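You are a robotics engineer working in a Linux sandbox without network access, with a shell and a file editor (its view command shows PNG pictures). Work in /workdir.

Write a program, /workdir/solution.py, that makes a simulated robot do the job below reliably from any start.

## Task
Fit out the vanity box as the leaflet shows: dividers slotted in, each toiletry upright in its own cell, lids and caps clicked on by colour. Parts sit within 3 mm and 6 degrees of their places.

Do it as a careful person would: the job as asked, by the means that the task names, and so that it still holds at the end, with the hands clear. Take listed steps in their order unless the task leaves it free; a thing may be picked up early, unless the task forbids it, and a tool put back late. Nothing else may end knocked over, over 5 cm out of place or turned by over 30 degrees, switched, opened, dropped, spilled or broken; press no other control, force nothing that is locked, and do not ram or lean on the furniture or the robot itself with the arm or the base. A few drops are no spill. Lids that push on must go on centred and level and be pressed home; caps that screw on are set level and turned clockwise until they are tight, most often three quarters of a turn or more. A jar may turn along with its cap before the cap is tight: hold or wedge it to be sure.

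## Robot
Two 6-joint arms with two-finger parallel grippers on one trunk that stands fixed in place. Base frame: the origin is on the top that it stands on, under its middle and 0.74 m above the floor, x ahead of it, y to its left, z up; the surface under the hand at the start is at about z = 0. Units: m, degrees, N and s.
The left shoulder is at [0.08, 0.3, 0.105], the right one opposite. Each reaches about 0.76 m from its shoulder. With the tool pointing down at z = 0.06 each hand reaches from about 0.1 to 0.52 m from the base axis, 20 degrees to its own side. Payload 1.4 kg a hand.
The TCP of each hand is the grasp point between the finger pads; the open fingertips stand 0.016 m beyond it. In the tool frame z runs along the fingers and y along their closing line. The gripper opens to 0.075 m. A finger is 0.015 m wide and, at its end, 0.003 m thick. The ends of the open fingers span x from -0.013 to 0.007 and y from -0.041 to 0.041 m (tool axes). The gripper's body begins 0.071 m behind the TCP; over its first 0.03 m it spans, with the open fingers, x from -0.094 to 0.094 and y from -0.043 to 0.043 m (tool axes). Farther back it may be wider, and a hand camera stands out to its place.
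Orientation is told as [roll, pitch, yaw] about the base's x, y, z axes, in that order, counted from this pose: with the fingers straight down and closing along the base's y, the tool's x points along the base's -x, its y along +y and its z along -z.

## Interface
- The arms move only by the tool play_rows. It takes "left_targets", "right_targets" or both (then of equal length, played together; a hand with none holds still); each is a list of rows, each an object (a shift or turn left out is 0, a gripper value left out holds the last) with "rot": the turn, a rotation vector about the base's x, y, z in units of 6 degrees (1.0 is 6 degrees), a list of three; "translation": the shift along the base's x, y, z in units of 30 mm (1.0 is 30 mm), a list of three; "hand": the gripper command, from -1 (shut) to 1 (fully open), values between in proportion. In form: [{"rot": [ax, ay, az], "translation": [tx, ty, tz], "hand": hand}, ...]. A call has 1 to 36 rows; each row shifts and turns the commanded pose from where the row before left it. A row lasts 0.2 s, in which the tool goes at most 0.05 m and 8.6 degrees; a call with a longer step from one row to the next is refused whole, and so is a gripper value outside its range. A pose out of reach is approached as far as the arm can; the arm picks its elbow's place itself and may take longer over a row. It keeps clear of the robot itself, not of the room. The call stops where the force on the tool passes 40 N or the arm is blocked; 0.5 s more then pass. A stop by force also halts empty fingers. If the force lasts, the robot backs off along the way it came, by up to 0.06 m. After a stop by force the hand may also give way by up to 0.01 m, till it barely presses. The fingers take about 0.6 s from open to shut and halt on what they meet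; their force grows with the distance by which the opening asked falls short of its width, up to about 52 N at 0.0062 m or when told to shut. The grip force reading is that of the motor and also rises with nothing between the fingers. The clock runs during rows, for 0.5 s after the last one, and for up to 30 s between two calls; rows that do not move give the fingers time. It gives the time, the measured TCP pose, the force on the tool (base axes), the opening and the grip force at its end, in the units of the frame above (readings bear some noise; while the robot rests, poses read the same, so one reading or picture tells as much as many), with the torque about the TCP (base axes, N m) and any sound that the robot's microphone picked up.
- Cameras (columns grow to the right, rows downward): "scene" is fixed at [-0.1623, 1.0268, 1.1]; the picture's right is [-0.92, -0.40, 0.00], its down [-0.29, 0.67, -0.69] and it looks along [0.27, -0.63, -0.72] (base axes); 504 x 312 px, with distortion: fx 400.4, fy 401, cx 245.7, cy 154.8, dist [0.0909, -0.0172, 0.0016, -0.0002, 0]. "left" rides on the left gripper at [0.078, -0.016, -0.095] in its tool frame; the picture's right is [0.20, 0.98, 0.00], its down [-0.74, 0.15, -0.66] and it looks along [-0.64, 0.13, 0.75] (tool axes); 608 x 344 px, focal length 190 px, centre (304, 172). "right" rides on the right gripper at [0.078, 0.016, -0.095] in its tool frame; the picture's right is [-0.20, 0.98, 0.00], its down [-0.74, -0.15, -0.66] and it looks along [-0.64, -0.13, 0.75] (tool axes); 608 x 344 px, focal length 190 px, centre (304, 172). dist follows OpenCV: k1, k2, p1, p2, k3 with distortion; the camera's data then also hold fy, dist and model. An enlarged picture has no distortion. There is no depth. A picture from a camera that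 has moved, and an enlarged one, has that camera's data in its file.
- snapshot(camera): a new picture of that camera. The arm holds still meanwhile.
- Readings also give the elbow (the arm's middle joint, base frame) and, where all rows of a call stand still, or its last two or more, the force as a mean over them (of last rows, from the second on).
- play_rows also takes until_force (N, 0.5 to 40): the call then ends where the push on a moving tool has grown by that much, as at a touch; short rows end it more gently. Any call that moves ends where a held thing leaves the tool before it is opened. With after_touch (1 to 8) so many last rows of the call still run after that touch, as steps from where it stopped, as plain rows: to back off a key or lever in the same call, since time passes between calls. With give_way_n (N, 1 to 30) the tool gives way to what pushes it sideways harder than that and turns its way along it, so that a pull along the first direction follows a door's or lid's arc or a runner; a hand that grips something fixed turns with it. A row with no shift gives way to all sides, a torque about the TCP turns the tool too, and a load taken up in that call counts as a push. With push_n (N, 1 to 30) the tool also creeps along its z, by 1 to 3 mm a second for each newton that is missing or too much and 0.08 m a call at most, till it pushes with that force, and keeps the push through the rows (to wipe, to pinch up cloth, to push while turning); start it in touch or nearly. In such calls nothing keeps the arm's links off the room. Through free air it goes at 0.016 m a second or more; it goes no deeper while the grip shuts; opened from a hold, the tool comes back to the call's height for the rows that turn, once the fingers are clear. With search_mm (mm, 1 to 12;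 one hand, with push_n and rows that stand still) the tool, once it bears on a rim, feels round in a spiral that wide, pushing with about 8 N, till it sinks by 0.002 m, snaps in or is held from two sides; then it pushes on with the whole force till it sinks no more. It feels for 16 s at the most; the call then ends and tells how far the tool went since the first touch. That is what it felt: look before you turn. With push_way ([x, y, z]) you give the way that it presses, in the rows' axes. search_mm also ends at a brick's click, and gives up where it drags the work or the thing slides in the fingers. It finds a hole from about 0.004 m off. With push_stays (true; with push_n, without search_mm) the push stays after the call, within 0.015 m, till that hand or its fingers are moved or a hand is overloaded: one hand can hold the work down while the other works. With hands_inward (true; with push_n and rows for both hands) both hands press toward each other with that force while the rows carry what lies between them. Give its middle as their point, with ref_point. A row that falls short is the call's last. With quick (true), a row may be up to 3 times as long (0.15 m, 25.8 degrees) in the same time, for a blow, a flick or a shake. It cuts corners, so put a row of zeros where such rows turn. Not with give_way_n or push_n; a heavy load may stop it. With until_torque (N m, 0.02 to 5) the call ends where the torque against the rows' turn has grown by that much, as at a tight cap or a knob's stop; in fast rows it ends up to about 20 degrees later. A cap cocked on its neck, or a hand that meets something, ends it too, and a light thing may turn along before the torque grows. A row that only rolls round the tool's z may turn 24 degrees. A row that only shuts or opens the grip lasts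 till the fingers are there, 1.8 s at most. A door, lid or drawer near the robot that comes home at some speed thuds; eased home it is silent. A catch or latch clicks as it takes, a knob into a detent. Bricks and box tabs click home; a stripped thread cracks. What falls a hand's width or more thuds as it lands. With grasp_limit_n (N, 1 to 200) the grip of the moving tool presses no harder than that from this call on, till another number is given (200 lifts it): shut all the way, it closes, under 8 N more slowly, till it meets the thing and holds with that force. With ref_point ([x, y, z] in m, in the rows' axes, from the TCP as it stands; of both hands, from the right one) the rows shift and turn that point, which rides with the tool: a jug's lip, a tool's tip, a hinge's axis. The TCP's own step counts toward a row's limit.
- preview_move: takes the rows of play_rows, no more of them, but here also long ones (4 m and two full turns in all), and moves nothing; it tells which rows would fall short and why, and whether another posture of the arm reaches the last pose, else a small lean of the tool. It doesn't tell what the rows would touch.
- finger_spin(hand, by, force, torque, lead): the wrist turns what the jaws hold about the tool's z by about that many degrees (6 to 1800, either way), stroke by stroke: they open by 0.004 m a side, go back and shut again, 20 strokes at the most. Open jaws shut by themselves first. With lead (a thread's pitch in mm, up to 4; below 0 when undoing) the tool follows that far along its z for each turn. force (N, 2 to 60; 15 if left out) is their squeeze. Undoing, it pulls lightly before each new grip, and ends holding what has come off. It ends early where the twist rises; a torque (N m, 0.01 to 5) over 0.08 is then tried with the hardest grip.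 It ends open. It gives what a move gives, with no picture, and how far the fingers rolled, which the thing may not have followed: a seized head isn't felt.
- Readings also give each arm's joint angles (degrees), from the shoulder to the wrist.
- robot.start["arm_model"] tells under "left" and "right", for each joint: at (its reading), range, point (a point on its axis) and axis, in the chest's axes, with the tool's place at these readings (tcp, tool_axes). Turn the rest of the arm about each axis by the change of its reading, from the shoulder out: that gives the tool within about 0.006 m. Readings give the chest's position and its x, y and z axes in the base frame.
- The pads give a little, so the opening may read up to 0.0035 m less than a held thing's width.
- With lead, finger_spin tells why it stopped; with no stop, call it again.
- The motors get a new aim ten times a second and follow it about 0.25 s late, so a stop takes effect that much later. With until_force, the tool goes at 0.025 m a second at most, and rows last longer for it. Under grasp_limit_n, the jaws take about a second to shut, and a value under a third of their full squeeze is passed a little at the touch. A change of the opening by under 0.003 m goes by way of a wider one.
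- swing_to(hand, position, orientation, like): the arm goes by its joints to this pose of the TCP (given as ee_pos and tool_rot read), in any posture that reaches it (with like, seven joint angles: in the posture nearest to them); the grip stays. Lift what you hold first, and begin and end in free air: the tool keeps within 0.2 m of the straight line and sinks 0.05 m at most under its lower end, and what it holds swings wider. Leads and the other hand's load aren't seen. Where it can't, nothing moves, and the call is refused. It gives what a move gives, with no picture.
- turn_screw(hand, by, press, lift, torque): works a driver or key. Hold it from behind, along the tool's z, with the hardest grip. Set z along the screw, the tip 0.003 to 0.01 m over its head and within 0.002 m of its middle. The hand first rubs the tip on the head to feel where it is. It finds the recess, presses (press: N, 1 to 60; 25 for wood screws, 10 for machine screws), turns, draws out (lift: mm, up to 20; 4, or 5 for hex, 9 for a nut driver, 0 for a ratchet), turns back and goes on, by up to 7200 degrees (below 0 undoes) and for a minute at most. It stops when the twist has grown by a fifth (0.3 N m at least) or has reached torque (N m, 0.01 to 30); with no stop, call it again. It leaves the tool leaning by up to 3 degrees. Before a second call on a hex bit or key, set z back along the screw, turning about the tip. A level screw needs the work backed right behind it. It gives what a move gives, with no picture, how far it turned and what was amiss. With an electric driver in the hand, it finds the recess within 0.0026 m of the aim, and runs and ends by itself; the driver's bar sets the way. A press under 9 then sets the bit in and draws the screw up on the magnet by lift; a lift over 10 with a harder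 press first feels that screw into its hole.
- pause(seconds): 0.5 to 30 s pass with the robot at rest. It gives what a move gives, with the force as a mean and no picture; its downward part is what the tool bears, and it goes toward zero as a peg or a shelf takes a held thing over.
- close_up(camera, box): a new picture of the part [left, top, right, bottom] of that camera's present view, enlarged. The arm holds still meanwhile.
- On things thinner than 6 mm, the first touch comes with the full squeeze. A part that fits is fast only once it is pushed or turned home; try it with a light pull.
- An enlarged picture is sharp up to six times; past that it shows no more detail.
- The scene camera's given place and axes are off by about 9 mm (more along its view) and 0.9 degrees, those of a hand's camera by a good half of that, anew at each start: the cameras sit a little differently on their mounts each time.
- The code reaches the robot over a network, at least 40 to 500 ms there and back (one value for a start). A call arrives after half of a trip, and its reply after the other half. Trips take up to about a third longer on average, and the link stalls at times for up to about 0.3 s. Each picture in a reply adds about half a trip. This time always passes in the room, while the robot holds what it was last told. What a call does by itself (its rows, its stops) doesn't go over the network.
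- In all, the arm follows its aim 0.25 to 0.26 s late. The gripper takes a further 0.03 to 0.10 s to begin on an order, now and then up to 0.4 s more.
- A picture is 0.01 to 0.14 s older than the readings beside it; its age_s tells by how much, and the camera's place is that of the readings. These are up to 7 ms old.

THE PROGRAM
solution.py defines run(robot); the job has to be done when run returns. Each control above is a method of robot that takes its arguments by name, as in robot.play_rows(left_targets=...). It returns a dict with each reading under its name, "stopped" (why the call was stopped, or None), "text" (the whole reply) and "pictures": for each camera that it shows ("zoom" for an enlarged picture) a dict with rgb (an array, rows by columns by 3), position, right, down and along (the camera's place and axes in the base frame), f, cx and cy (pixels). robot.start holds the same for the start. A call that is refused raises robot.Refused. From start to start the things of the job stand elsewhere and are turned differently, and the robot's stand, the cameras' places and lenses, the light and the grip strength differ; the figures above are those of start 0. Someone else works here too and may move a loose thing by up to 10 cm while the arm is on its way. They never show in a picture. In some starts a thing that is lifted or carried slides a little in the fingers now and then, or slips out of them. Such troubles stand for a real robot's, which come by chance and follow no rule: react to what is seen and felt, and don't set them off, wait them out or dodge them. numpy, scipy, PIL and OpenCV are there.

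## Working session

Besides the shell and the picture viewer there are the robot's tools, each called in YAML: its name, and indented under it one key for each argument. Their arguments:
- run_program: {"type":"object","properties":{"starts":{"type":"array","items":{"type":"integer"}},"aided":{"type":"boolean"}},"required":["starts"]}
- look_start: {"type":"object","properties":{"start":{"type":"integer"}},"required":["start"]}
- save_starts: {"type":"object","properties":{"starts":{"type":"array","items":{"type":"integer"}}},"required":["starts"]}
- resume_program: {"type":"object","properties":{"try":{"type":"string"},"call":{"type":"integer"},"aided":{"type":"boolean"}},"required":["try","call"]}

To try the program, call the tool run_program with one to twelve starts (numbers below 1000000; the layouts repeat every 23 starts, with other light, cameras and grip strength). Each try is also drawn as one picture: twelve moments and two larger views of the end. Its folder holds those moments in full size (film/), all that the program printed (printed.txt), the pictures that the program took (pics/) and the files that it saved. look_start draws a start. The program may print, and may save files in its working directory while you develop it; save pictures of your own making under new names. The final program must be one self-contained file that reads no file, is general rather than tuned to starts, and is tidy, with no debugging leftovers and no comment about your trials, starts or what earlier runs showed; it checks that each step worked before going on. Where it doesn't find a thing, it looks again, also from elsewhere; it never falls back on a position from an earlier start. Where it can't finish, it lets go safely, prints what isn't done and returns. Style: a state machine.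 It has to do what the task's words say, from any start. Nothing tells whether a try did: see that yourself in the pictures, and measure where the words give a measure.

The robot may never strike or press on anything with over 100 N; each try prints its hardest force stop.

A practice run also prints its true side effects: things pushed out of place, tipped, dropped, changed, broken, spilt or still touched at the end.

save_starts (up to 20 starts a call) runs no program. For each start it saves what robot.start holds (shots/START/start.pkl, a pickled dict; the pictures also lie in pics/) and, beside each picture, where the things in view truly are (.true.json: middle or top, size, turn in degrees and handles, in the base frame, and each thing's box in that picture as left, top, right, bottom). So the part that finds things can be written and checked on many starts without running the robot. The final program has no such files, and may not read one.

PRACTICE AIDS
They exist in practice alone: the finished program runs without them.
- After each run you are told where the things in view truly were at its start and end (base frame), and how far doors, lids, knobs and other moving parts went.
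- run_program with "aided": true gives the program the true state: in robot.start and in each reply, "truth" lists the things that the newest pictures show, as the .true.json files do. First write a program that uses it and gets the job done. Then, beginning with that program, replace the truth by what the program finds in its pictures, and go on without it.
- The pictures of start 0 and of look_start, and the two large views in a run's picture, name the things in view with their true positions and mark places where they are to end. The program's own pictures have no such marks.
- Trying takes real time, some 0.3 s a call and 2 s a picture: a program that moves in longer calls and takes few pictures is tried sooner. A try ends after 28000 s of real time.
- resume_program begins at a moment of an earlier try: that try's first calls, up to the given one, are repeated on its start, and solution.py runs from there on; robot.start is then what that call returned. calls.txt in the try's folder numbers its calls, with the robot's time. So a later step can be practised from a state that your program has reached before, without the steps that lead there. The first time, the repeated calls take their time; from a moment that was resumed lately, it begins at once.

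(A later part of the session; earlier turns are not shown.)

```bash
cd /workdir && cat src/e_view.py src/f_kinematics.py src/g_arm.py
```

```text
# ---------------------------------------------------------------- pictures and the fitting of shapes to them

def project(X, f, centre):
    """The pixels of points in a camera's frame; far outside the picture for those behind it."""
    return np.where(X[..., 2:] > 5 * MM, f * X[..., :2] / np.maximum(X[..., 2:], MM) + centre, -1e4)


class View:
    """A picture with its camera's pose T (x right, y down, z along the sight)."""

    def __init__(self, rgb, f, centre, T, white):
        self.rgb, self.f, self.centre, self.T = np.asarray(rgb, np.float32), f, np.asarray(centre, float), T
        self.white = np.asarray(white, np.float32)
        self.size = np.array(self.rgb.shape[1::-1])
        self.soft = cv2.GaussianBlur(self.rgb, (0, 0), 0.7)
        self.tone = tones(self.soft, self.white)
        self.maps, self.half = {}, None

    @property
    def eye(self):
        return self.T[:3, 3]

    def local(self, points):
        return (points - self.eye) @ self.T[:3, :3]

    def project(self, points):
        return project(self.local(points), self.f, self.centre)

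    def inside(self, uv, border=0):
        return ((uv >= border) & (uv <= self.size - 1 - border)).all(-1)

    def rays(self, uv):
        xy = (np.asarray(uv, float) - self.centre) / self.f
        return unit(np.concatenate([xy, np.ones_like(xy[..., :1])], -1)) @ self.T[:3, :3].T

    def on_level(self, uv, z):
        """Where the sight through pixels meets the height z."""
        rays = self.rays(uv)
        return self.eye + rays * (z - self.eye[2]) / np.minimum(rays[..., 2:], -0.02)

    def map(self, paint):
        if paint not in self.maps:
            self.maps[paint] = likeness(self.tone, paint)
        return self.maps[paint]

    def coarser(self, halvings):
        """The same view with fewer pixels."""
        if not halvings:
            return self
        if self.half is None:
            w, h = self.size // 2
            rgb = cv2.resize(self.rgb[:2 * h, :2 * w], (w, h), interpolation=cv2.INTER_AREA)
            self.half = View(rgb, self.f / 2, (self.centre - 0.5) / 2, self.T, self.white)
        self.half.T = self.T
        return self.half.coarser(halvings - 1)


def sample(image, uv):
    uv = np.asarray(uv, np.float32)
    grid = uv.reshape(len(uv), -1, 2)
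    out = cv2.remap(image, grid, None, cv2.INTER_LINEAR, borderMode=cv2.BORDER_REPLICATE)
    return out.reshape(uv.shape[:-1] + image.shape[2:])


def expected_edges(view, thing, world, most=260):
    """Points on the thing's visible edges: place, pixel, direction across the edge, paints on either side."""
    lines = apply(thing.T, thing.shape.lines(apply(inv(thing.T), view.eye)))
    pieces = np.ceil(norm(lines[:, 1] - lines[:, 0]) / (8 * MM) + 1e-9).astype(int)
    line = np.repeat(np.arange(len(lines)), pieces)
    step = ((lines[:, 1] - lines[:, 0]) / pieces[:, None])[line]
    starts = lines[line, 0] + step * (np.arange(len(line)) - np.repeat(np.cumsum(pieces) - pieces, pieces))[:, None]
    a, b = view.project(starts), view.project(starts + step)
    lengths = np.where(view.inside(a, -20) & view.inside(b, -20), norm(b - a), 0)
    ends = np.cumsum(lengths)
    gap = max(2.5, ends[-1] / (4 * most))
    marks = np.arange(gap / 2, ends[-1], gap)
    k = np.searchsorted(ends, marks)
    points = starts[k] + step[k] * (1 - (ends[k] - marks) / lengths[k])[:, None]
    uv, across = view.project(points), unit(b - a)[k, ::-1] * [1, -1]
    keep = view.inside(uv, 3)
    if keep.any():
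        keep[keep] = cast(world, view.eye, view.rays(uv[keep]))[1] > norm(points[keep] - view.eye) - 1.5 * MM
    points, uv, across = points[keep], uv[keep], across[keep]
    if not len(points):
        return points, uv, across, np.zeros((0, 2), int)
    beside = uv[:, None] + across[:, None] * np.array([-2.2, -0.6, 0.6, 2.2])[:, None]
    which, depth, normal, paint = (x.reshape((len(uv), 4) + x.shape[1:])
                                   for x in cast(world, view.eye, view.rays(beside.reshape(-1, 2))))
    depth = np.minimum(depth, 9)
    own = (which[:, 1:3] == world.index(thing)).any(1)
    edge = ((paint[:, 1] != paint[:, 2]) | (np.sum(normal[:, 1] * normal[:, 2], 1) < 0.8)
            | (np.abs(depth[:, 1] - depth[:, 2]) > 0.08 * depth[:, 1]))
    clean = (paint[:, 0] == paint[:, 1]) & (paint[:, 2] == paint[:, 3])
    labels = (paint[:, 1:3] == PAINT["label"]).any(1) & (which[:, 1] == which[:, 2])
    keep = np.flatnonzero(own & edge & clean & ~labels)
    keep = keep[np.linspace(0, len(keep) - 1, min(most, len(keep))).astype(int)]
    return points[keep], uv[keep], across[keep], paint[keep][:, 1:3]


def seen_edges(view, uv, across, paints, reach):
    """Up to three edges in the picture across each expected one: their offsets in pixels and their merits."""
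    t = np.arange(-reach - 3, reach + 3.1, 0.5)
    path = uv[:, None] + across[:, None] * t[:, None]
    along = (across[:, ::-1] * [1, -1])[:, None]
    colour = sum(sample(view.soft, path + k * along) for k in (-1.2, 0, 1.2)) / (3 * view.white)
    change = norm(colour[:, 2:] - colour[:, :-2])[:, 3:-3]
    level = colour.mean(2)[:, 4:-4]
    sides = np.ones((2, 2) + change.shape)
    tone = tones(colour, np.ones(3))
    for side in (0, 1):
        for paint in np.unique(paints[:, side]):
            rows = paints[:, side] == paint
            like = likeness(tone[rows], PAINT_NAMES[paint])
            sides[side, 0, rows], sides[side, 1, rows] = like[:, :-8], like[:, 8:]
    suits = (0.06 + sides[0, 0]) * (0.06 + sides[1, 1])
    vague = np.array([PAINTS[name] is None for name in PAINT_NAMES])[paints]
    suits *= np.where(vague[:, 1:] & ~vague[:, :1], 1 - 0.75 * sides[0, 1], 1)
    suits *= np.where(vague[:, :1] & ~vague[:, 1:], 1 - 0.75 * sides[1, 0], 1)
    contrast = (change / (0.035 + 0.06 * level)) ** 2
    merit = (suits * contrast / (1 + contrast))[:, 1:-1]
    before, here, after = change[:, :-2], change[:, 1:-1], change[:, 2:]
    merit = np.where((here > before) & (here >= after) & view.inside(path[:, 5:-5], 1), merit, 0)
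    offset = t[5:-5] + 0.25 * np.clip((before - after) / np.minimum(before - 2 * here + after, -1e-9), -1, 1)
    best = np.argsort(-merit, 1)[:, :3]
    return np.take_along_axis(offset, best, 1), np.take_along_axis(merit, best, 1)


def firmness(shift, turn):
    """The information matrix of a pose known to so many mm and degrees (one number, or one for each axis)."""
    return np.diag(np.r_[np.ones(3) * shift * MM, np.ones(3) * turn * DEG] ** -2.0)


class Fit:
    """Moves a view's camera and some things until the things' edges lie on those in the picture.

    free maps the view or a thing to the firmness of its present pose; marks are things that stay put.
    """

    def __init__(self, view, world, free, marks=(), stages=((1, 7), (0, 5), (0, 2.5))):
        self.view, self.world, self.movers = view, world, list(free)
        self.things = [m for m in self.movers if m is not view] + list(marks)
        self.guess = [m.T for m in self.movers]
        self.prior = np.zeros((6 * len(free),) * 2)
        for i, firm in enumerate(free.values()):
            self.prior[6 * i:6 * i + 6, 6 * i:6 * i + 6] = firm
        self.gained, self.share, self.count = 0 * self.prior, {}, {}
        for halvings, reach in stages:
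            self.step(view.coarser(halvings), reach)

    def slopes(self, view, thing, points, across):
        """How the movers' twists shift the points across their edges, in pixels."""
        X = view.local(points)
        push = view.f / X[:, 2:] * np.c_[across, -np.sum(across * X[:, :2], 1) / X[:, 2]] @ view.T[:3, :3].T
        J = np.zeros((len(points), len(self.prior)))
        for i, mover in enumerate(self.movers):
            sign = -1 if mover is self.view else int(mover is thing)
            J[:, 6 * i:6 * i + 6] = sign * np.c_[push, np.cross(points - mover.T[:3, 3], push)]
        return J

    def step(self, view, reach):
        found = []
        for i, thing in enumerate(self.things):
            points, uv, across, paints = expected_edges(view, thing, self.world)
            self.share[thing], self.count[thing] = 0.0, len(uv)
            if len(uv):
                found.append((self.slopes(view, thing, points, across), np.full(len(uv), i))
                             + seen_edges(view, uv, across, paints, reach))
        if not found:
            return
        J, owner, offset, merit = (np.concatenate(x) for x in zip(*found))
        strayed = np.concatenate([twist_to(guess, m.T) for guess, m in zip(self.guess, self.movers)])
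        move = np.zeros(len(self.prior))
        for width in np.geomspace(reach * 0.7, max(0.6, reach / 6), 9):
            weight = merit * np.exp(-0.5 * ((offset - (J @ move)[:, None]) / width) ** 2)
            weight = weight / (weight.sum(1, keepdims=True) + 0.12)
            trust = 1 / max(1.0, width) ** 2
            self.gained = trust * J.T @ (J * weight.sum(1)[:, None])
            move = np.linalg.solve(self.gained + self.prior,
                                   trust * J.T @ (weight * offset).sum(1) - self.prior @ strayed)
        for i, mover in enumerate(self.movers):
            mover.T = nudged(mover.T, move[6 * i:6 * i + 6])
        close = np.abs(offset - (J @ move)[:, None]) < 1.1
        matched = np.minimum((merit * close).max(1) / 0.3, 1)
        for i, thing in enumerate(self.things):
            if self.count[thing]:
                self.share[thing] = matched[owner == i].mean()

    def doubt(self, mover):
        """The covariance of a mover's twist."""
        i = 6 * self.movers.index(mover)
        return np.linalg.inv(self.gained + self.prior)[i:i + 6, i:i + 6]


# ---------------------------------------------------------------- the arms' kinematics (radians)

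UPPER_ARM, FOREARM, ELBOW_KINK, WRIST_LINK = 0.264, 0.2522, 13.76 * DEG, 0.074
TCP_FROM_WRIST = np.array([0.044, 0.0, 0.1653])
JOINT_LOW = np.array([-148, -88, 2, -88, 2, -118]) * DEG
JOINT_HIGH = np.array([173, 118, 175, 88, 178, 118]) * DEG
DOWN = np.diag([-1.0, 1.0, -1.0])


def shoulder_axis(side):
    return np.array([0.06, 0.3 * SIDES[side], 0.105])


def chain(side, q):
    """For joint angles (..., 6): a point on each joint's axis, the axes, and the tool's pose."""
    s, q = SIDES[side], np.asarray(q, float)
    base = spin(2, -s * q[..., 0])
    upper, fore = base @ spin(1, q[..., 1]), base @ spin(1, q[..., 1] + q[..., 2] - ELBOW_KINK)
    link = base @ spin(1, q[..., 1:4].sum(-1))
    R = link @ spin(0, -s * (q[..., 4] - np.pi / 2)) @ spin(2, -s * q[..., 5])
    root = shoulder_axis(side) + 0 * base[..., 0]
    shoulder = root + 0.02 * base[..., 0]
    elbow = shoulder + UPPER_ARM * upper[..., 2]
    knuckle = elbow + FOREARM * fore[..., 2]
    wrist = knuckle + WRIST_LINK * link[..., 2]
    T = pose(wrist + R @ TCP_FROM_WRIST, R)
    axes = [-s * base[..., 2], base[..., 1], base[..., 1], base[..., 1], -s * link[..., 0], -s * R[..., 2]]
    return np.stack([root, shoulder, elbow, knuckle, wrist, wrist], -2), np.stack(axes, -2), T


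def forward(side, q):
    return chain(side, q)[2]


def inverse(side, T):
    """Joint angles for tool poses (..., 4, 4); NaN where the arm is too short."""
    s, R = SIDES[side], T[..., :3, :3]
    wrist = T[..., :3, 3] - R @ TCP_FROM_WRIST - shoulder_axis(side)
    bearing = np.arctan2(wrist[..., 1], wrist[..., 0])
    local = spin(2, -bearing) @ R
    pitch = np.arctan2(local[..., 0, 2], local[..., 2, 2]) % (2 * np.pi)
    roll = -np.arcsin(np.clip(local[..., 1, 2], -1, 1))
    rest = spin(0, -roll) @ spin(1, -pitch) @ local
    u = np.hypot(wrist[..., 0], wrist[..., 1]) - 0.02 - WRIST_LINK * np.sin(pitch)
    v = wrist[..., 2] - WRIST_LINK * np.cos(pitch)
    cos = (u * u + v * v - UPPER_ARM ** 2 - FOREARM ** 2) / (2 * UPPER_ARM * FOREARM)
    bend = np.arccos(np.where(np.abs(cos) <= 1, cos, np.nan))
    lift = np.arctan2(u, v) - np.arctan2(FOREARM * np.sin(bend), UPPER_ARM + FOREARM * np.cos(bend))
    return np.stack([-s * bearing, lift, bend + ELBOW_KINK, pitch - lift - bend - ELBOW_KINK,
                     np.pi / 2 - s * roll, -s * np.arctan2(rest[..., 1, 0], rest[..., 0, 0])], -1)


def joint_room(q):
    """How far the joints are from their ends, the elbow from straight and the wrist from the first axis.

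    It is an angle, below zero where there is no such posture.
    """
    bend = q[..., 2] - ELBOW_KINK
    out = UPPER_ARM * np.sin(q[..., 1]) + FOREARM * np.sin(q[..., 1] + bend) + WRIST_LINK * np.sin(q[..., 1:4].sum(-1))
    ends = np.minimum(q - JOINT_LOW, JOINT_HIGH - q).min(-1)
    return np.nan_to_num(np.min([ends, bend - 12 * DEG, (out - 0.03) / 0.25], 0), nan=-1.0)


def jacobian(side, q):
    """The tool's twist for a turn of each joint."""
    points, axes, T = chain(side, q)
    return np.c_[np.cross(axes, T[:3, 3] - points), axes].T


def weight_torques(side, q):
    """Roughly what the arm's own weight asks of each joint, in N m."""
    points, axes, T = chain(side, q)
    masses = [(1, 1.5, (points[..., 1, :] + points[..., 2, :]) / 2), (2, 1.0, (points[..., 2, :] + points[..., 3, :]) / 2),
              (3, 0.8, points[..., 4, :]), (5, 0.75, T[..., :3, 3] + T[..., :3, :3] @ [-0.04, 0, -0.09])]
    torque = np.zeros(np.shape(q))
    for last, mass, at in masses:
        lever = np.cross(at[..., None, :] - points, -9.81 * mass * EZ)
        torque[..., :last + 1] += np.sum(lever * axes, -1)[..., :last + 1]
    return torque


def tool_pose(p, yaw, tilt=0.0, roll=0.0):
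    """The tool pointing down, leant by tilt toward the heading yaw; its camera is on the side it leans away from."""
    return pose(p, rot(yaw * EZ) @ rot(-tilt * EY) @ rot(roll * EX) @ DOWN)




LINK_RADII = np.array([42] + [36] * 5 + [42, 36] + [30] * 4 + [38, 36, 34, 34]) * MM


def link_balls(side, q):
    """Centres (..., 16, 3) of balls of LINK_RADII that cover the arm from the shoulder to the wrist."""
    points, axes, _ = chain(side, q)
    shoulder, elbow, knuckle, wrist = (points[..., k, :] for k in (1, 2, 3, 4))
    bend = elbow + 0.06 * unit(np.cross(knuckle - elbow, axes[..., 2, :]))
    outward = SIDES[side] * axes[..., 4, :]
    balls = [shoulder + (elbow - shoulder) * k / 6 for k in range(7)] + [bend + (knuckle - bend) * k / 5 for k in range(6)]
    return np.stack(balls + [wrist, wrist + 0.04 * outward, wrist + 0.07 * outward], -2)
# ---------------------------------------------------------------- the arms

class Trouble(Exception):
    """A step did not go as planned."""


class Link:
    """The connection to the robot: its latest readings, and the pose that each hand was last told."""

    def __init__(self, robot):
        self.robot, self.reading = robot, dict(robot.start)
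        self.aims = {side: self.measured(side) for side in SIDES}

    def measured(self, side):
        R = Rotation.from_euler("xyz", self.reading[side + "_tool_rot"], degrees=True).as_matrix()
        return pose(self.reading[side + "_ee_pos"], R @ DOWN)

    def call(self, control, **arguments):
        reply = getattr(self.robot, control)(**arguments)
        self.reading.update(reply)
        if reply["stopped"] or "now the measured one" in reply["text"]:
            self.aims = {side: self.measured(side) for side in SIDES}
        return reply


def camera_pose(picture):
    axes = np.array([picture["right"], picture["down"], picture["along"]]).T
    return pose(picture["position"], Rotation.from_matrix(axes).as_matrix())


FRICTION = np.array([0.28, 0.62, 0.58, 0.53, 0.46, 0.4]) * DEG
PRESLIDE = 0.1 * DEG

# What calibration finds for an arm: the joints' offsets, their give per N m, and the twists of its foot and camera.
OFFSET, GIVE, FOOT, MOUNT = (slice(k, k + 6) for k in range(0, 24, 6))
USUAL_ERRORS = np.r_[np.zeros(6), np.array([0, 0.05, 0.2, 0.3, 1, 0]) * DEG, np.zeros(12)]
ERROR_SPREAD = np.r_[[2.5 * DEG] * 6, np.array([0.01, 0.06, 0.12, 0.3, 0.7, 0.01]) * DEG,
                     [6 * MM] * 3, 0.8 * DEG, 0.8 * DEG, 0.01 * DEG, [5 * MM] * 3, [0.5 * DEG] * 3]


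class Arm:
    """One arm. Postures are true joint angles; the motors' readings differ from them by the calibrated errors."""

    def __init__(self, link, side):
        self.link, self.side = link, side
        picture = link.reading["pictures"][side]
        self.given_mount = inv(link.measured(side)) @ camera_pose(picture)
        self.focal, self.centre = picture["f"], np.array([picture["cx"], picture["cy"]]) - 0.5
        self.size = np.array(picture["rgb"].shape[1::-1])
        self.errors, self.fix, self.white = USUAL_ERRORS.copy(), np.eye(4), np.full(3, 140.0)
        self.held, self.grip = None, None

    # -- where it is

    def slack(self, motors, errors):
        return errors[OFFSET] + errors[GIVE] * weight_torques(self.side, motors)

    def foot(self, errors):
        stand = pose(shoulder_axis(self.side))
        return nudged(stand, errors[FOOT]) @ inv(stand)

    def camera_for(self, motors, errors):
        hand = self.foot(errors) @ forward(self.side, motors + self.slack(motors, errors))
        return hand @ nudged(self.given_mount, errors[MOUNT])

    @property
    def base(self):
        return self.fix @ self.foot(self.errors)

    @property
    def mount(self):
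        return nudged(self.given_mount, self.errors[MOUNT])

    @property
    def motors(self):
        return inverse(self.side, self.link.measured(self.side))

    @property
    def posture(self):
        return self.motors + self.slack(self.motors, self.errors)

    @property
    def hand(self):
        return self.hand_at(self.posture)

    @property
    def width(self):
        return self.link.reading[self.side + "_width"]

    def hand_at(self, q):
        return self.base @ forward(self.side, q)

    def posture_for(self, T):
        return inverse(self.side, inv(self.base) @ T)

    def motors_for(self, q):
        return q - self.slack(q - self.slack(q, self.errors), self.errors)

    def room(self, q):
        return joint_room(self.motors_for(q))

    def body(self):
        """The arm as an obstacle."""
        centres, radii = hand_balls(self.side, round(self.width / MM))
        centres = np.vstack([apply(self.base, link_balls(self.side, self.posture)), apply(self.hand, centres[radii > 0])])
        return [Thing("arm", Balls(centres, np.r_[LINK_RADII, radii[radii > 0]]), np.eye(4))] + self.hand_things()[:2]

    def hand_things(self):
        return hand_things(self.side, self.hand, self.width)

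    # -- moving

    def send(self, aims, opening=None, **options):
        """Plays poses, as the motors see them, and returns why the robot stopped (None if it did not)."""
        for first in range(0, len(aims), 36):
            batch = np.array(aims[first:first + 36])
            steps = twist_to(np.array([self.link.aims[self.side], *batch[:-1]]), batch)
            rows = [{"translation": (step[:3] / 0.03).tolist(), "rot": (step[3:] / (6 * DEG)).tolist()} for step in steps]
            if opening is not None:
                rows[0]["hand"] = float(np.clip(2 * opening / WIDEST - 1, -1, 1))
            self.link.aims[self.side] = batch[-1]
            stopped = self.link.call("play_rows", **{self.side + "_targets": rows}, **options)["stopped"]
            if self.held:
                self.held.T = self.hand @ self.grip
            if stopped:
                return stopped
        return None

    @property
    def lead(self):
        """How far each joint's aim is ahead of it."""
        return inverse(self.side, self.link.aims[self.side]) - self.motors

    def led(self, postures, insist=False):
        """Aims that draw the joints through the postures against their friction."""
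        aims, at, lead = [], self.motors, self.lead
        for motors in self.motors_for(np.array(postures)):
            way = np.sign(motors - at)
            needed = way * np.maximum(FRICTION, way * lead if insist else 0)
            lead = needed + (lead - needed) * np.exp(-np.abs(motors - at) / PRESLIDE)
            aims.append(np.clip(motors + lead, JOINT_LOW, JOINT_HIGH))
            at = motors
        return list(forward(self.side, np.array(aims)))

    def paced(self, postures, speeds):
        """One posture a row along a path; speeds are the shares of full speed between its postures."""
        postures = np.array(postures)
        steps = twist_to(forward(self.side, postures[:-1]), forward(self.side, postures[1:]))
        rows = np.max([norm(steps[:, :3]) / 0.04, norm(steps[:, 3:]) / (6.5 * DEG),
                       np.abs(np.diff(postures, axis=0)).max(1) / (8 * DEG)], 0) / speeds
        marks = np.r_[0, np.cumsum(rows + 1e-9)]
        pace = np.r_[0.4, 0.75, np.ones(max(0, int(np.ceil(marks[-1] - 2.2)))), 0.7, 0.35] if marks[-1] > 1 else np.ones(1)
        times = np.cumsum(pace) / pace.sum() * marks[-1]
        return np.array([np.interp(times, marks, joint) for joint in postures.T]).T

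    def follow(self, postures, speeds=1.0, **options):
        """Goes along a path that begins where the arm is, and returns why the robot stopped, if it did."""
        aims = self.led(self.paced([self.posture, *postures], speeds))
        return self.send(aims + aims[-1:], **options)

    def line_to(self, T):
        """Postures along the straight line to a pose."""
        start = self.hand
        twist = twist_to(start, T)
        count = int(max(norm(twist[:3]) / (8 * MM), norm(twist[3:]) / (3 * DEG))) + 1
        postures = self.posture_for(np.array([nudged(start, twist * k / count) for k in range(1, count + 1)]))
        if self.room(postures).min() < -0.5 * DEG:
            raise Trouble("a pose is out of reach")
        return postures

    def glide(self, T, speed=0.4, **options):
        """Moves straight to a pose through free air."""
        stopped = self.follow(self.line_to(T), speed, **options)
        if stopped:
            raise Trouble(stopped)

    def miss(self, T, points):
        """How far the worst of some points, given in the tool's frame, is from where the pose T would put it."""
        return norm(apply(self.hand, points) - apply(T, points)).max()

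    def settle(self, T, points, tolerance=0.5 * MM, tries=7):
        """Works the joints toward a pose nearby until the points are within the tolerance."""
        for _ in range(tries):
            if self.miss(T, points) < tolerance:
                return
            if self.miss(T, points) > 10 * MM:
                self.glide(T)
            else:
                stopped = self.send(self.led(self.line_to(T)[-1:], insist=True))
                if stopped:
                    raise Trouble(stopped)

    def open_to(self, width, **options):
        self.send([self.link.aims[self.side]], opening=width, **options)

    # -- seeing

    def look(self, points=None):
        """A picture from the hand's camera, enlarged round the points if there are any."""
        T, box = self.hand @ self.mount, None
        if points is not None:
            uv = np.clip(project(apply(inv(T), points), self.focal, self.centre), 0, self.size)
            half = min(0.5, max(0.125, ((np.ptp(uv, axis=0) / 2 + 12) / self.size).max())) * self.size
            middle = np.clip((uv.min(0) + uv.max(0)) / 2, half, self.size - half)
            if half[0] < 0.45 * self.size[0]:
                box = [int(x) for x in np.r_[middle - half, middle + half]]
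        if box:
            picture = self.link.call("close_up", camera=self.side, box=box)["pictures"]["zoom"]
        else:
            picture = self.link.call("snapshot", camera=self.side)["pictures"][self.side]
        return View(picture["rgb"], picture["f"], (picture["cx"] - 0.5, picture["cy"] - 0.5), self.hand @ self.mount, self.white)
```

```bash
cd /workdir && cat src/h_search.py src/i_paths.py src/j_calibration.py
```

```text
# ---------------------------------------------------------------- finding things by their colours

class Evidence:
    """What a view says about where a thing may be, given the things that may hide it."""

    def __init__(self, view, hiders):
        self.view = view
        w, h = view.size // 4
        grid = np.stack(np.meshgrid(np.arange(w), np.arange(h)), -1).reshape(-1, 2) * 4 + 1.5
        self.rays = view.rays(grid)
        self.depth = np.full((h, w), 9.0, np.float32)
        self.hide(hiders)

    def hide(self, things):
        depth = np.minimum(cast(things, self.view.eye, self.rays)[1], 9).reshape(self.depth.shape)
        self.depth = np.minimum(self.depth, depth.astype(np.float32))

    def pixels(self, uv):
        uv = np.clip(uv + 0.5, 0, self.view.size // 4 * 4 - 1).astype(int)
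        return uv[..., 1], uv[..., 0]

    def weigh(self, thing, poses):
        """For each pose: the area that speaks for it less the area that speaks against it, and the area in sight.

        A thing should show its own paints and stand out against its surroundings.
        """
        view, (points, normals, paints, area) = self.view, thing.shape.skin
        local = (inv(view.T) @ poses).astype(np.float32)
        X = apply(local, points.astype(np.float32))
        distance = np.sqrt(np.einsum("...i,...i", X, X))
        facing = -np.einsum("...i,...i", X, apply(pose(R=local[:, :3, :3]).astype(np.float32), normals.astype(np.float32)))
        uv = project(X, view.f, view.centre.astype(np.float32))
        v, u = self.pixels(uv)
        shown = area * np.maximum(facing, 0) / distance
        weight = shown * (view.inside(uv) & (self.depth[v // 4, u // 4] > distance - 6 * MM))
        like = np.full(weight.shape, 0.5, np.float32)
        for paint in np.unique(paints):
            if PAINTS[PAINT_NAMES[paint]]:
                like[:, paints == paint] = view.map(PAINT_NAMES[paint])[v[:, paints == paint], u[:, paints == paint]]
        weight = weight * np.array([bool(PAINTS[name]) for name in PAINT_NAMES])[paints]
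        ways = np.c_[np.cos(np.arange(10) * 36 * DEG), np.sin(np.arange(10) * 36 * DEG)].astype(np.float32)
        ring = np.take_along_axis(uv, (uv @ ways.T).argmax(1)[..., None], 1)
        ring = ring + ways * (2 + 5 * MM * view.f / distance.mean(1))[:, None, None]
        v, u = self.pixels(np.concatenate([ring, (ring + np.roll(ring, 1, 1)) / 2], 1))
        around = view.map(thing.paint)[v, u] * (self.depth[v // 4, u // 4] > distance.mean(1, keepdims=True) + thing.reach)
        seen = weight.sum(1)
        return (weight * (2 * like - 1)).sum(1) - 0.8 * around.mean(1) * seen, seen

    def patches(self, paint, least, height):
        """Where the patches of a paint that have at least some area lie, if they are at that height."""
        view = self.view
        free = cv2.resize(self.depth, tuple(view.size), interpolation=cv2.INTER_NEAREST) > 8
        mask = cv2.morphologyEx(np.uint8((view.map(paint) > 0.5) & free), cv2.MORPH_OPEN, np.ones((2, 2)))
        _, _, stats, centres = cv2.connectedComponentsWithStats(mask)
        places = view.on_level(centres[1:], height)
        scale = view.local(places)[:, 2] ** 3 / norm(places - view.eye) / view.f ** 2
        return places[(stats[1:, 4] * scale > least) & (stats[1:, 4] > 8)]


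def weigh(evidence, thing, poses):
    """The sums of Evidence.weigh over several views."""
    return np.sum([each.weigh(thing, poses) for each in evidence], 0)


def grounded(thing, centres, R, ground):
    """Poses with the middle over the centres and the lowest corner at the height of the ground."""
    T = pose(np.c_[centres[:, :2], ground], R)
    T[:, :2, 3] -= (R @ thing.middle)[:, :2]
    T[:, 2, 3] -= (thing.shape.corners @ R[:, 2].T).min(0)
    return T


def search(evidence, thing, place, spread, rng, rests=(np.eye(3),), leaning=0.0, ground=(0.0, 0.0), count=500):
    """The best poses of a thing near a place, one for each way of resting, by drawing poses and keeping the good ones.

    Each comes with its weight and its area in sight, best first. leaning adds a family of poses at any slant.
    """
    found = []
    for rest in list(rests) + [None] * bool(leaning):
        scale = np.array([spread, spread, np.pi, (ground[1] - ground[0]) / 2, 0.0 if rest is not None else 0.6])
        drawn = rng.normal([place[0], place[1], 0, np.mean(ground), 0 if rest is not None else 0.8], scale, (count, 5))
        for shrink in (0.4, 0.2, 0.1, 0.05):
            drawn[:, 3] = np.clip(drawn[:, 3], *ground)
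            R = spin(2, drawn[:, 2]) @ (spin(0, drawn[:, 4]) if rest is None else rest)
            poses = grounded(thing, drawn, R, drawn[:, 3])
            weight, seen = weigh(evidence, thing, poses)
            order = np.argsort(-weight)
            best = (weight[order[0]] * (leaning if rest is None else 1), seen[order[0]], poses[order[0]])
            elite = drawn[order[:12]]
            step = np.minimum(scale, [0.03, 0.03, 0.9, 0.01, 0.6]) * shrink * [1, 1, 1, 3, 1.5]
            drawn = np.vstack([elite, np.repeat(elite, 10, 0) + rng.normal(0, step, (120, 5))])
        found.append(best)
    return sorted(found, key=lambda each: -each[0])
# ---------------------------------------------------------------- clearance, paths and places to look from

FAR = 0.05


def segment_distance(points, a, b):
    along = np.clip(np.sum((points - a) * (b - a), -1) / np.sum((b - a) ** 2, -1), 0, 1)
    return norm(points - a - along[..., None] * (b - a))


def gaps(centres, radii, obstacles):
    """For sets of balls (sets, balls, 3): how far each set stays from the obstacles, up to FAR."""
    least = np.full(len(centres), FAR)
    flat, sizes = centres.reshape(-1, 3), np.tile(radii, len(centres))
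    if not len(flat):
        return least
    low, high = flat.min(0) - radii.max() - FAR, flat.max(0) + radii.max() + FAR
    for thing in obstacles:
        corners = thing.corners
        bottom, top = corners.min(0), corners.max(0)
        if (bottom < high).all() and (top > low).all():
            near = np.flatnonzero(flat[:, 2] - sizes < top[2] + FAR / 2)
            near = near[(np.abs(flat[near] - (bottom + top) / 2) - sizes[near, None] < (top - bottom + FAR) / 2).all(1)]
            if len(near):
                np.minimum.at(least, near // len(radii), thing.distance(flat[near]) - sizes[near])
    return least


def clearance(arm, postures, obstacles, width, thinning=1):
    """How far the arm stays from the obstacles, the table and itself in each posture, up to FAR.

    The links and the bulk of the hand count as larger than they are, the fingers do not.
    """
    centres, radii = hand_balls(arm.side, round(width / MM))
    keep = (radii > 0) | (np.arange(len(radii)) // 2 % thinning == 0)
    hand = apply(arm.hand_at(postures), centres[keep])
    links = apply(arm.base, link_balls(arm.side, postures))
    balls, sizes = np.concatenate([hand, links[:, 3:]], 1), np.r_[radii[keep], LINK_RADII[3:] + 4 * MM]
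    own = (segment_distance(hand[:, ::4], links[:, :1], links[:, 6:7]) - radii[keep][::4]).min(1) - 0.04
    camera = segment_distance(hand[:, -1], links[:, 7], links[:, 12]) - 0.045
    return np.min([gaps(balls, sizes, obstacles), (balls[..., 2] - sizes).min(1), own, camera], 0)


def load_clearance(thing, poses, obstacles):
    """How far a thing stays from the obstacles and the table at each pose."""
    points = apply(poses, np.vstack([thing.shape.skin[0][:110], thing.shape.corners[::1 + len(thing.shape.corners) // 50]]))
    return np.minimum(gaps(points, np.zeros(points.shape[1]), obstacles), points[..., 2].min(1))


def room_for(arm, postures, obstacles, width):
    """The clearance of the arm and of what it holds."""
    least = clearance(arm, postures, obstacles, width, 3)
    if arm.held:
        least = np.minimum(least, load_clearance(arm.held, arm.hand_at(postures) @ arm.grip, obstacles))
    return least


def rise(arm, q, height):
    """Postures that take the hand straight up from q, leaning it outward only as far as the arm needs that."""
    T, postures = arm.hand_at(q), [q]
    wrist = apply(T, -TCP_FROM_WRIST) - shoulder_axis(arm.side)
    axis, lean = unit(np.cross(wrist, EZ)), 0.0
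    for up in np.arange(0.01, height + 1e-6, 0.01):
        leans = lean + np.arange(0, 9, 1.0) * DEG
        options = arm.posture_for(pose(T[:3, 3] + up * EZ, np.array([rot(axis * a) for a in leans]) @ T[:3, :3]))
        good = np.flatnonzero(arm.room(options) > min(2 * DEG, arm.room(q)))
        if not len(good):
            break
        lean = leans[good[0]]
        postures.append(options[good[0]])
    return np.array(postures)


def between(a, b):
    count = int(np.abs(b - a).max() / (3 * DEG)) + 1
    return a + (b - a) * np.arange(1, count + 1)[:, None] / count


def plan_path(arm, goal, obstacles, width, rng):
    """Postures and speeds that take the arm to the goal: up, across in the clear, and down."""
    def free(postures):
        return room_for(arm, postures, obstacles, width)

    def ways_up(q):
        postures = rise(arm, q, 0.18)
        room = free(postures)
        hemmed = np.flatnonzero(room < min(room[0] - 2 * MM, 6 * MM))
        top = hemmed[0] if len(hemmed) else len(postures)
        clear = np.flatnonzero(room[:top] >= min(WANTED_GAP, room[:top].max()))
        return [postures[:k + 1] for k in sorted({min(clear[0] + more, clear[-1]) for more in (0, 4, 9, 18)})]

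    def tucked(q):
        return np.r_[q[0], TUCKED[1:4], q[4:]]

    ups, downs = ways_up(arm.posture), ways_up(goal)
    tries = sorted(([up, [], down] for up in ups for down in downs), key=lambda way: len(way[0]) + len(way[2]))
    for up, down in ((ups[0], downs[0]), (ups[-1], downs[-1])):
        a, b = up[-1], down[-1]
        tries += [[up, vias, down] for vias in ([tucked((a + b) / 2)], [tucked(a), tucked(b)], [tucked(a)], [tucked(b)])]
    for k in range(80):
        up, down = ups[rng.integers(len(ups))], downs[rng.integers(len(downs))]
        ends = [up[-1], down[-1]] if k % 2 else [(up[-1] + down[-1]) / 2]
        vias = [q + (tucked(q) - q) * rng.uniform() + rng.normal(0, [0.2, 0.2, 0.3, 0.4, 0.3, 0.5]) for q in ends]
        if arm.room(np.array(vias)).min() > 3 * DEG:
            tries.append([up, vias, down])
    best = None
    for up, vias, down in tries:
        keys = [up[-1], *vias, down[-1]]
        across = np.vstack([up[-1:]] + [between(a, b) for a, b in zip(keys, keys[1:])])
        room = free(across)
        gone = np.r_[0, np.cumsum(norm(np.diff(arm.hand_at(across)[:, :3, 3], axis=0)))]
        wanted = np.minimum(WANTED_GAP, np.minimum(room[0] + 0.15 * gone, room[-1] + 0.15 * (gone[-1] - gone)) - MM)
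        lack = (wanted - room).max() + (arm.room(across).min() < min(0, arm.room(across[0])))
        if best is None or lack < best[0]:
            best = lack, up, across, down
        if lack <= 0:
            break
    lack, up, across, down = best
    if lack > 0.6 * WANTED_GAP:
        raise Trouble("no clear way")
    speeds = np.r_[[0.45] * (len(up) - 1), [1.0 if lack <= 0 else 0.5] * (len(across) - 1), [0.45] * (len(down) - 1)]
    return np.vstack([up[1:], across[1:], down[-2::-1] if len(down) > 1 else down[:0]]), speeds


WANTED_GAP = 22 * MM
TUCKED = np.array([0, -45, 120, 55, 90, 0]) * DEG


def viewpoint(arm, points, obstacles, rng, distance=0.25, elevation=55, unlike=(), hiders=None):
    """A posture from which the hand's camera sees the points; unlike lists postures to differ from."""
    count, target = 8000, points.mean(0)
    rising = np.clip(rng.normal(elevation, 14, count), 12, 88) * DEG
    bearing = rng.uniform(-np.pi, np.pi, count)
    away = distance * np.exp(rng.normal(0, 0.25, count))
    sight = spin(2, bearing) @ spin(1, np.pi / 2 + rising) @ spin(2, rng.uniform(-np.pi, np.pi, count))
    R = sight @ spin(0, -rng.uniform(12, 32, count) * DEG) @ spin(1, rng.normal(0, 14, count) * DEG)
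    cameras = pose(target - away[:, None] * sight[..., 2], R)
    postures = arm.posture_for(cameras @ inv(arm.mount))
    good = arm.room(postures) > 5 * DEG
    postures, cameras = postures[good], cameras[good]
    X = np.einsum("nkj,nji->nki", points - cameras[:, None, :3, 3], cameras[:, :3, :3])
    framed = (np.abs(project(X, arm.focal, 0)) < arm.size / 2 - 8).all(-1)
    cost = (3 * (1 - framed.mean(1)) + np.abs(np.log(away[good] / distance)) + np.abs(rising[good] / DEG - elevation) / 40
            + 0.12 * norm(postures - arm.posture))
    if len(unlike):
        cost -= np.minimum(cdist(postures, np.array(unlike)).min(1), 1.5)
    order = []
    for batch in np.array_split(np.argsort(cost), 1 + len(cost) // 80):
        if len(order) < 25:
            order += list(batch[room_for(arm, postures[batch], obstacles, arm.width) > WANTED_GAP])
    order = np.array(order[:30], int)
    if not len(order):
        if distance > 0.9:
            raise Trouble("no place to look from")
        return viewpoint(arm, points, obstacles, rng, 1.25 * distance, max(25, elevation - 8), unlike, hiders)
    for k in order:
        eye, hand = cameras[k, :3, 3], cameras[k] @ inv(arm.mount)
        depth = cast((obstacles if hiders is None else hiders) + hand_things(arm.side, hand, arm.width), eye, unit(points - eye))[1]
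        cost[k] += 3 * np.mean(framed[k] & (depth < norm(points - eye) - 8 * MM))
    return postures[order[cost[order].argmin()]]
# ---------------------------------------------------------------- calibration

def table_colour(views):
    """The colour that the table has in a camera: the commonest near-grey where the table should be."""
    pixels = []
    for view in views:
        grid = np.stack(np.meshgrid(*(np.arange(2, n, 4) for n in view.size)), -1).reshape(-1, 2)
        x, y, _ = view.on_level(grid, 0).T
        pixels.append(view.rgb[grid[:, 1], grid[:, 0]][(x > -0.05) & (x < 0.5) & (np.abs(y) < 0.4)])
    pixels = np.vstack(pixels)
    pixels = pixels[pixels.mean(1) > 0.6 * np.percentile(pixels.mean(1), 85)]
    chroma, grey = pixels / pixels.mean(1, keepdims=True), np.array([1.0, 1.06, 0.92])
    for within in (0.15, 0.08, 0.05, 0.03, 0.03):
        near = norm(chroma - grey) <= max(within, np.percentile(norm(chroma - grey), 3))
        grey = np.median(chroma[near], 0)
    return np.median(pixels[near], 0)


def root_of(information):
    return np.linalg.cholesky(information).T


class Calibration:
    """Finds the arms' errors and the box's place from how the cameras saw the box and the fingers."""

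    def __init__(self, arms, box):
        self.arms, self.box = arms, box
        self.sightings, self.mounts = {arm: [] for arm in arms}, {arm: [] for arm in arms}

    def add_fingers(self, arm, view):
        own = View(view.rgb, view.f, view.centre, arm.given_mount, view.white)
        hand = hand_things(arm.side, np.eye(4), arm.width)
        fit = Fit(own, hand, {own: firmness(5, 0.5)}, hand[:2], ((1, 7), (1, 5), (0, 5), (0, 2.5)))
        self.mounts[arm].append((min(fit.share.values()), twist_to(arm.given_mount, own.T), fit.gained + fit.prior))

    def add_box(self, arm, camera, box, doubt):
        """Notes the camera's pose as fitted to the box at the given pose, and the covariance of that fit."""
        turn = np.kron(np.eye(2), box[:3, :3])
        doubt = turn.T @ doubt @ turn + np.linalg.inv(firmness(0.8, 0.12))
        self.sightings[arm].append((arm.motors, inv(box) @ camera, root_of(np.linalg.inv(doubt))))

    def misfits(self, x):
        box, misfits = flat_pose(*x[:3]), []
        for arm, errors in zip(self.arms, x[3:].reshape(-1, len(USUAL_ERRORS))):
            misfits.append(0.5 * (errors - USUAL_ERRORS) / ERROR_SPREAD)
            if self.mounts[arm]:
                _, twists, informations = zip(*sorted(self.mounts[arm], key=lambda mount: -mount[0])[:5])
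                misfits.append(root_of(np.mean(informations, 0)) @ (errors[MOUNT] - np.median(twists, 0)))
            if self.sightings[arm]:
                motors, cameras, roots = map(np.array, zip(*self.sightings[arm]))
                off = twist_to(inv(box) @ arm.camera_for(motors, errors), cameras)
                misfits.append(0.5 * np.einsum("nij,nj->ni", roots, off).ravel())
        return np.concatenate(misfits)

    def solve(self):
        start = np.r_[self.box.T[:2, 3], heading(self.box.T[:, 0]), np.ravel([arm.errors for arm in self.arms])]
        scale = np.r_[0.01, 0.01, 0.02, np.tile(ERROR_SPREAD, len(self.arms))]
        x = least_squares(self.misfits, start, x_scale=scale, loss="soft_l1", max_nfev=25, ftol=1e-4).x
        self.box.T = flat_pose(*x[:3])
        for arm, errors in zip(self.arms, x[3:].reshape(-1, len(USUAL_ERRORS))):
            arm.errors = errors
```

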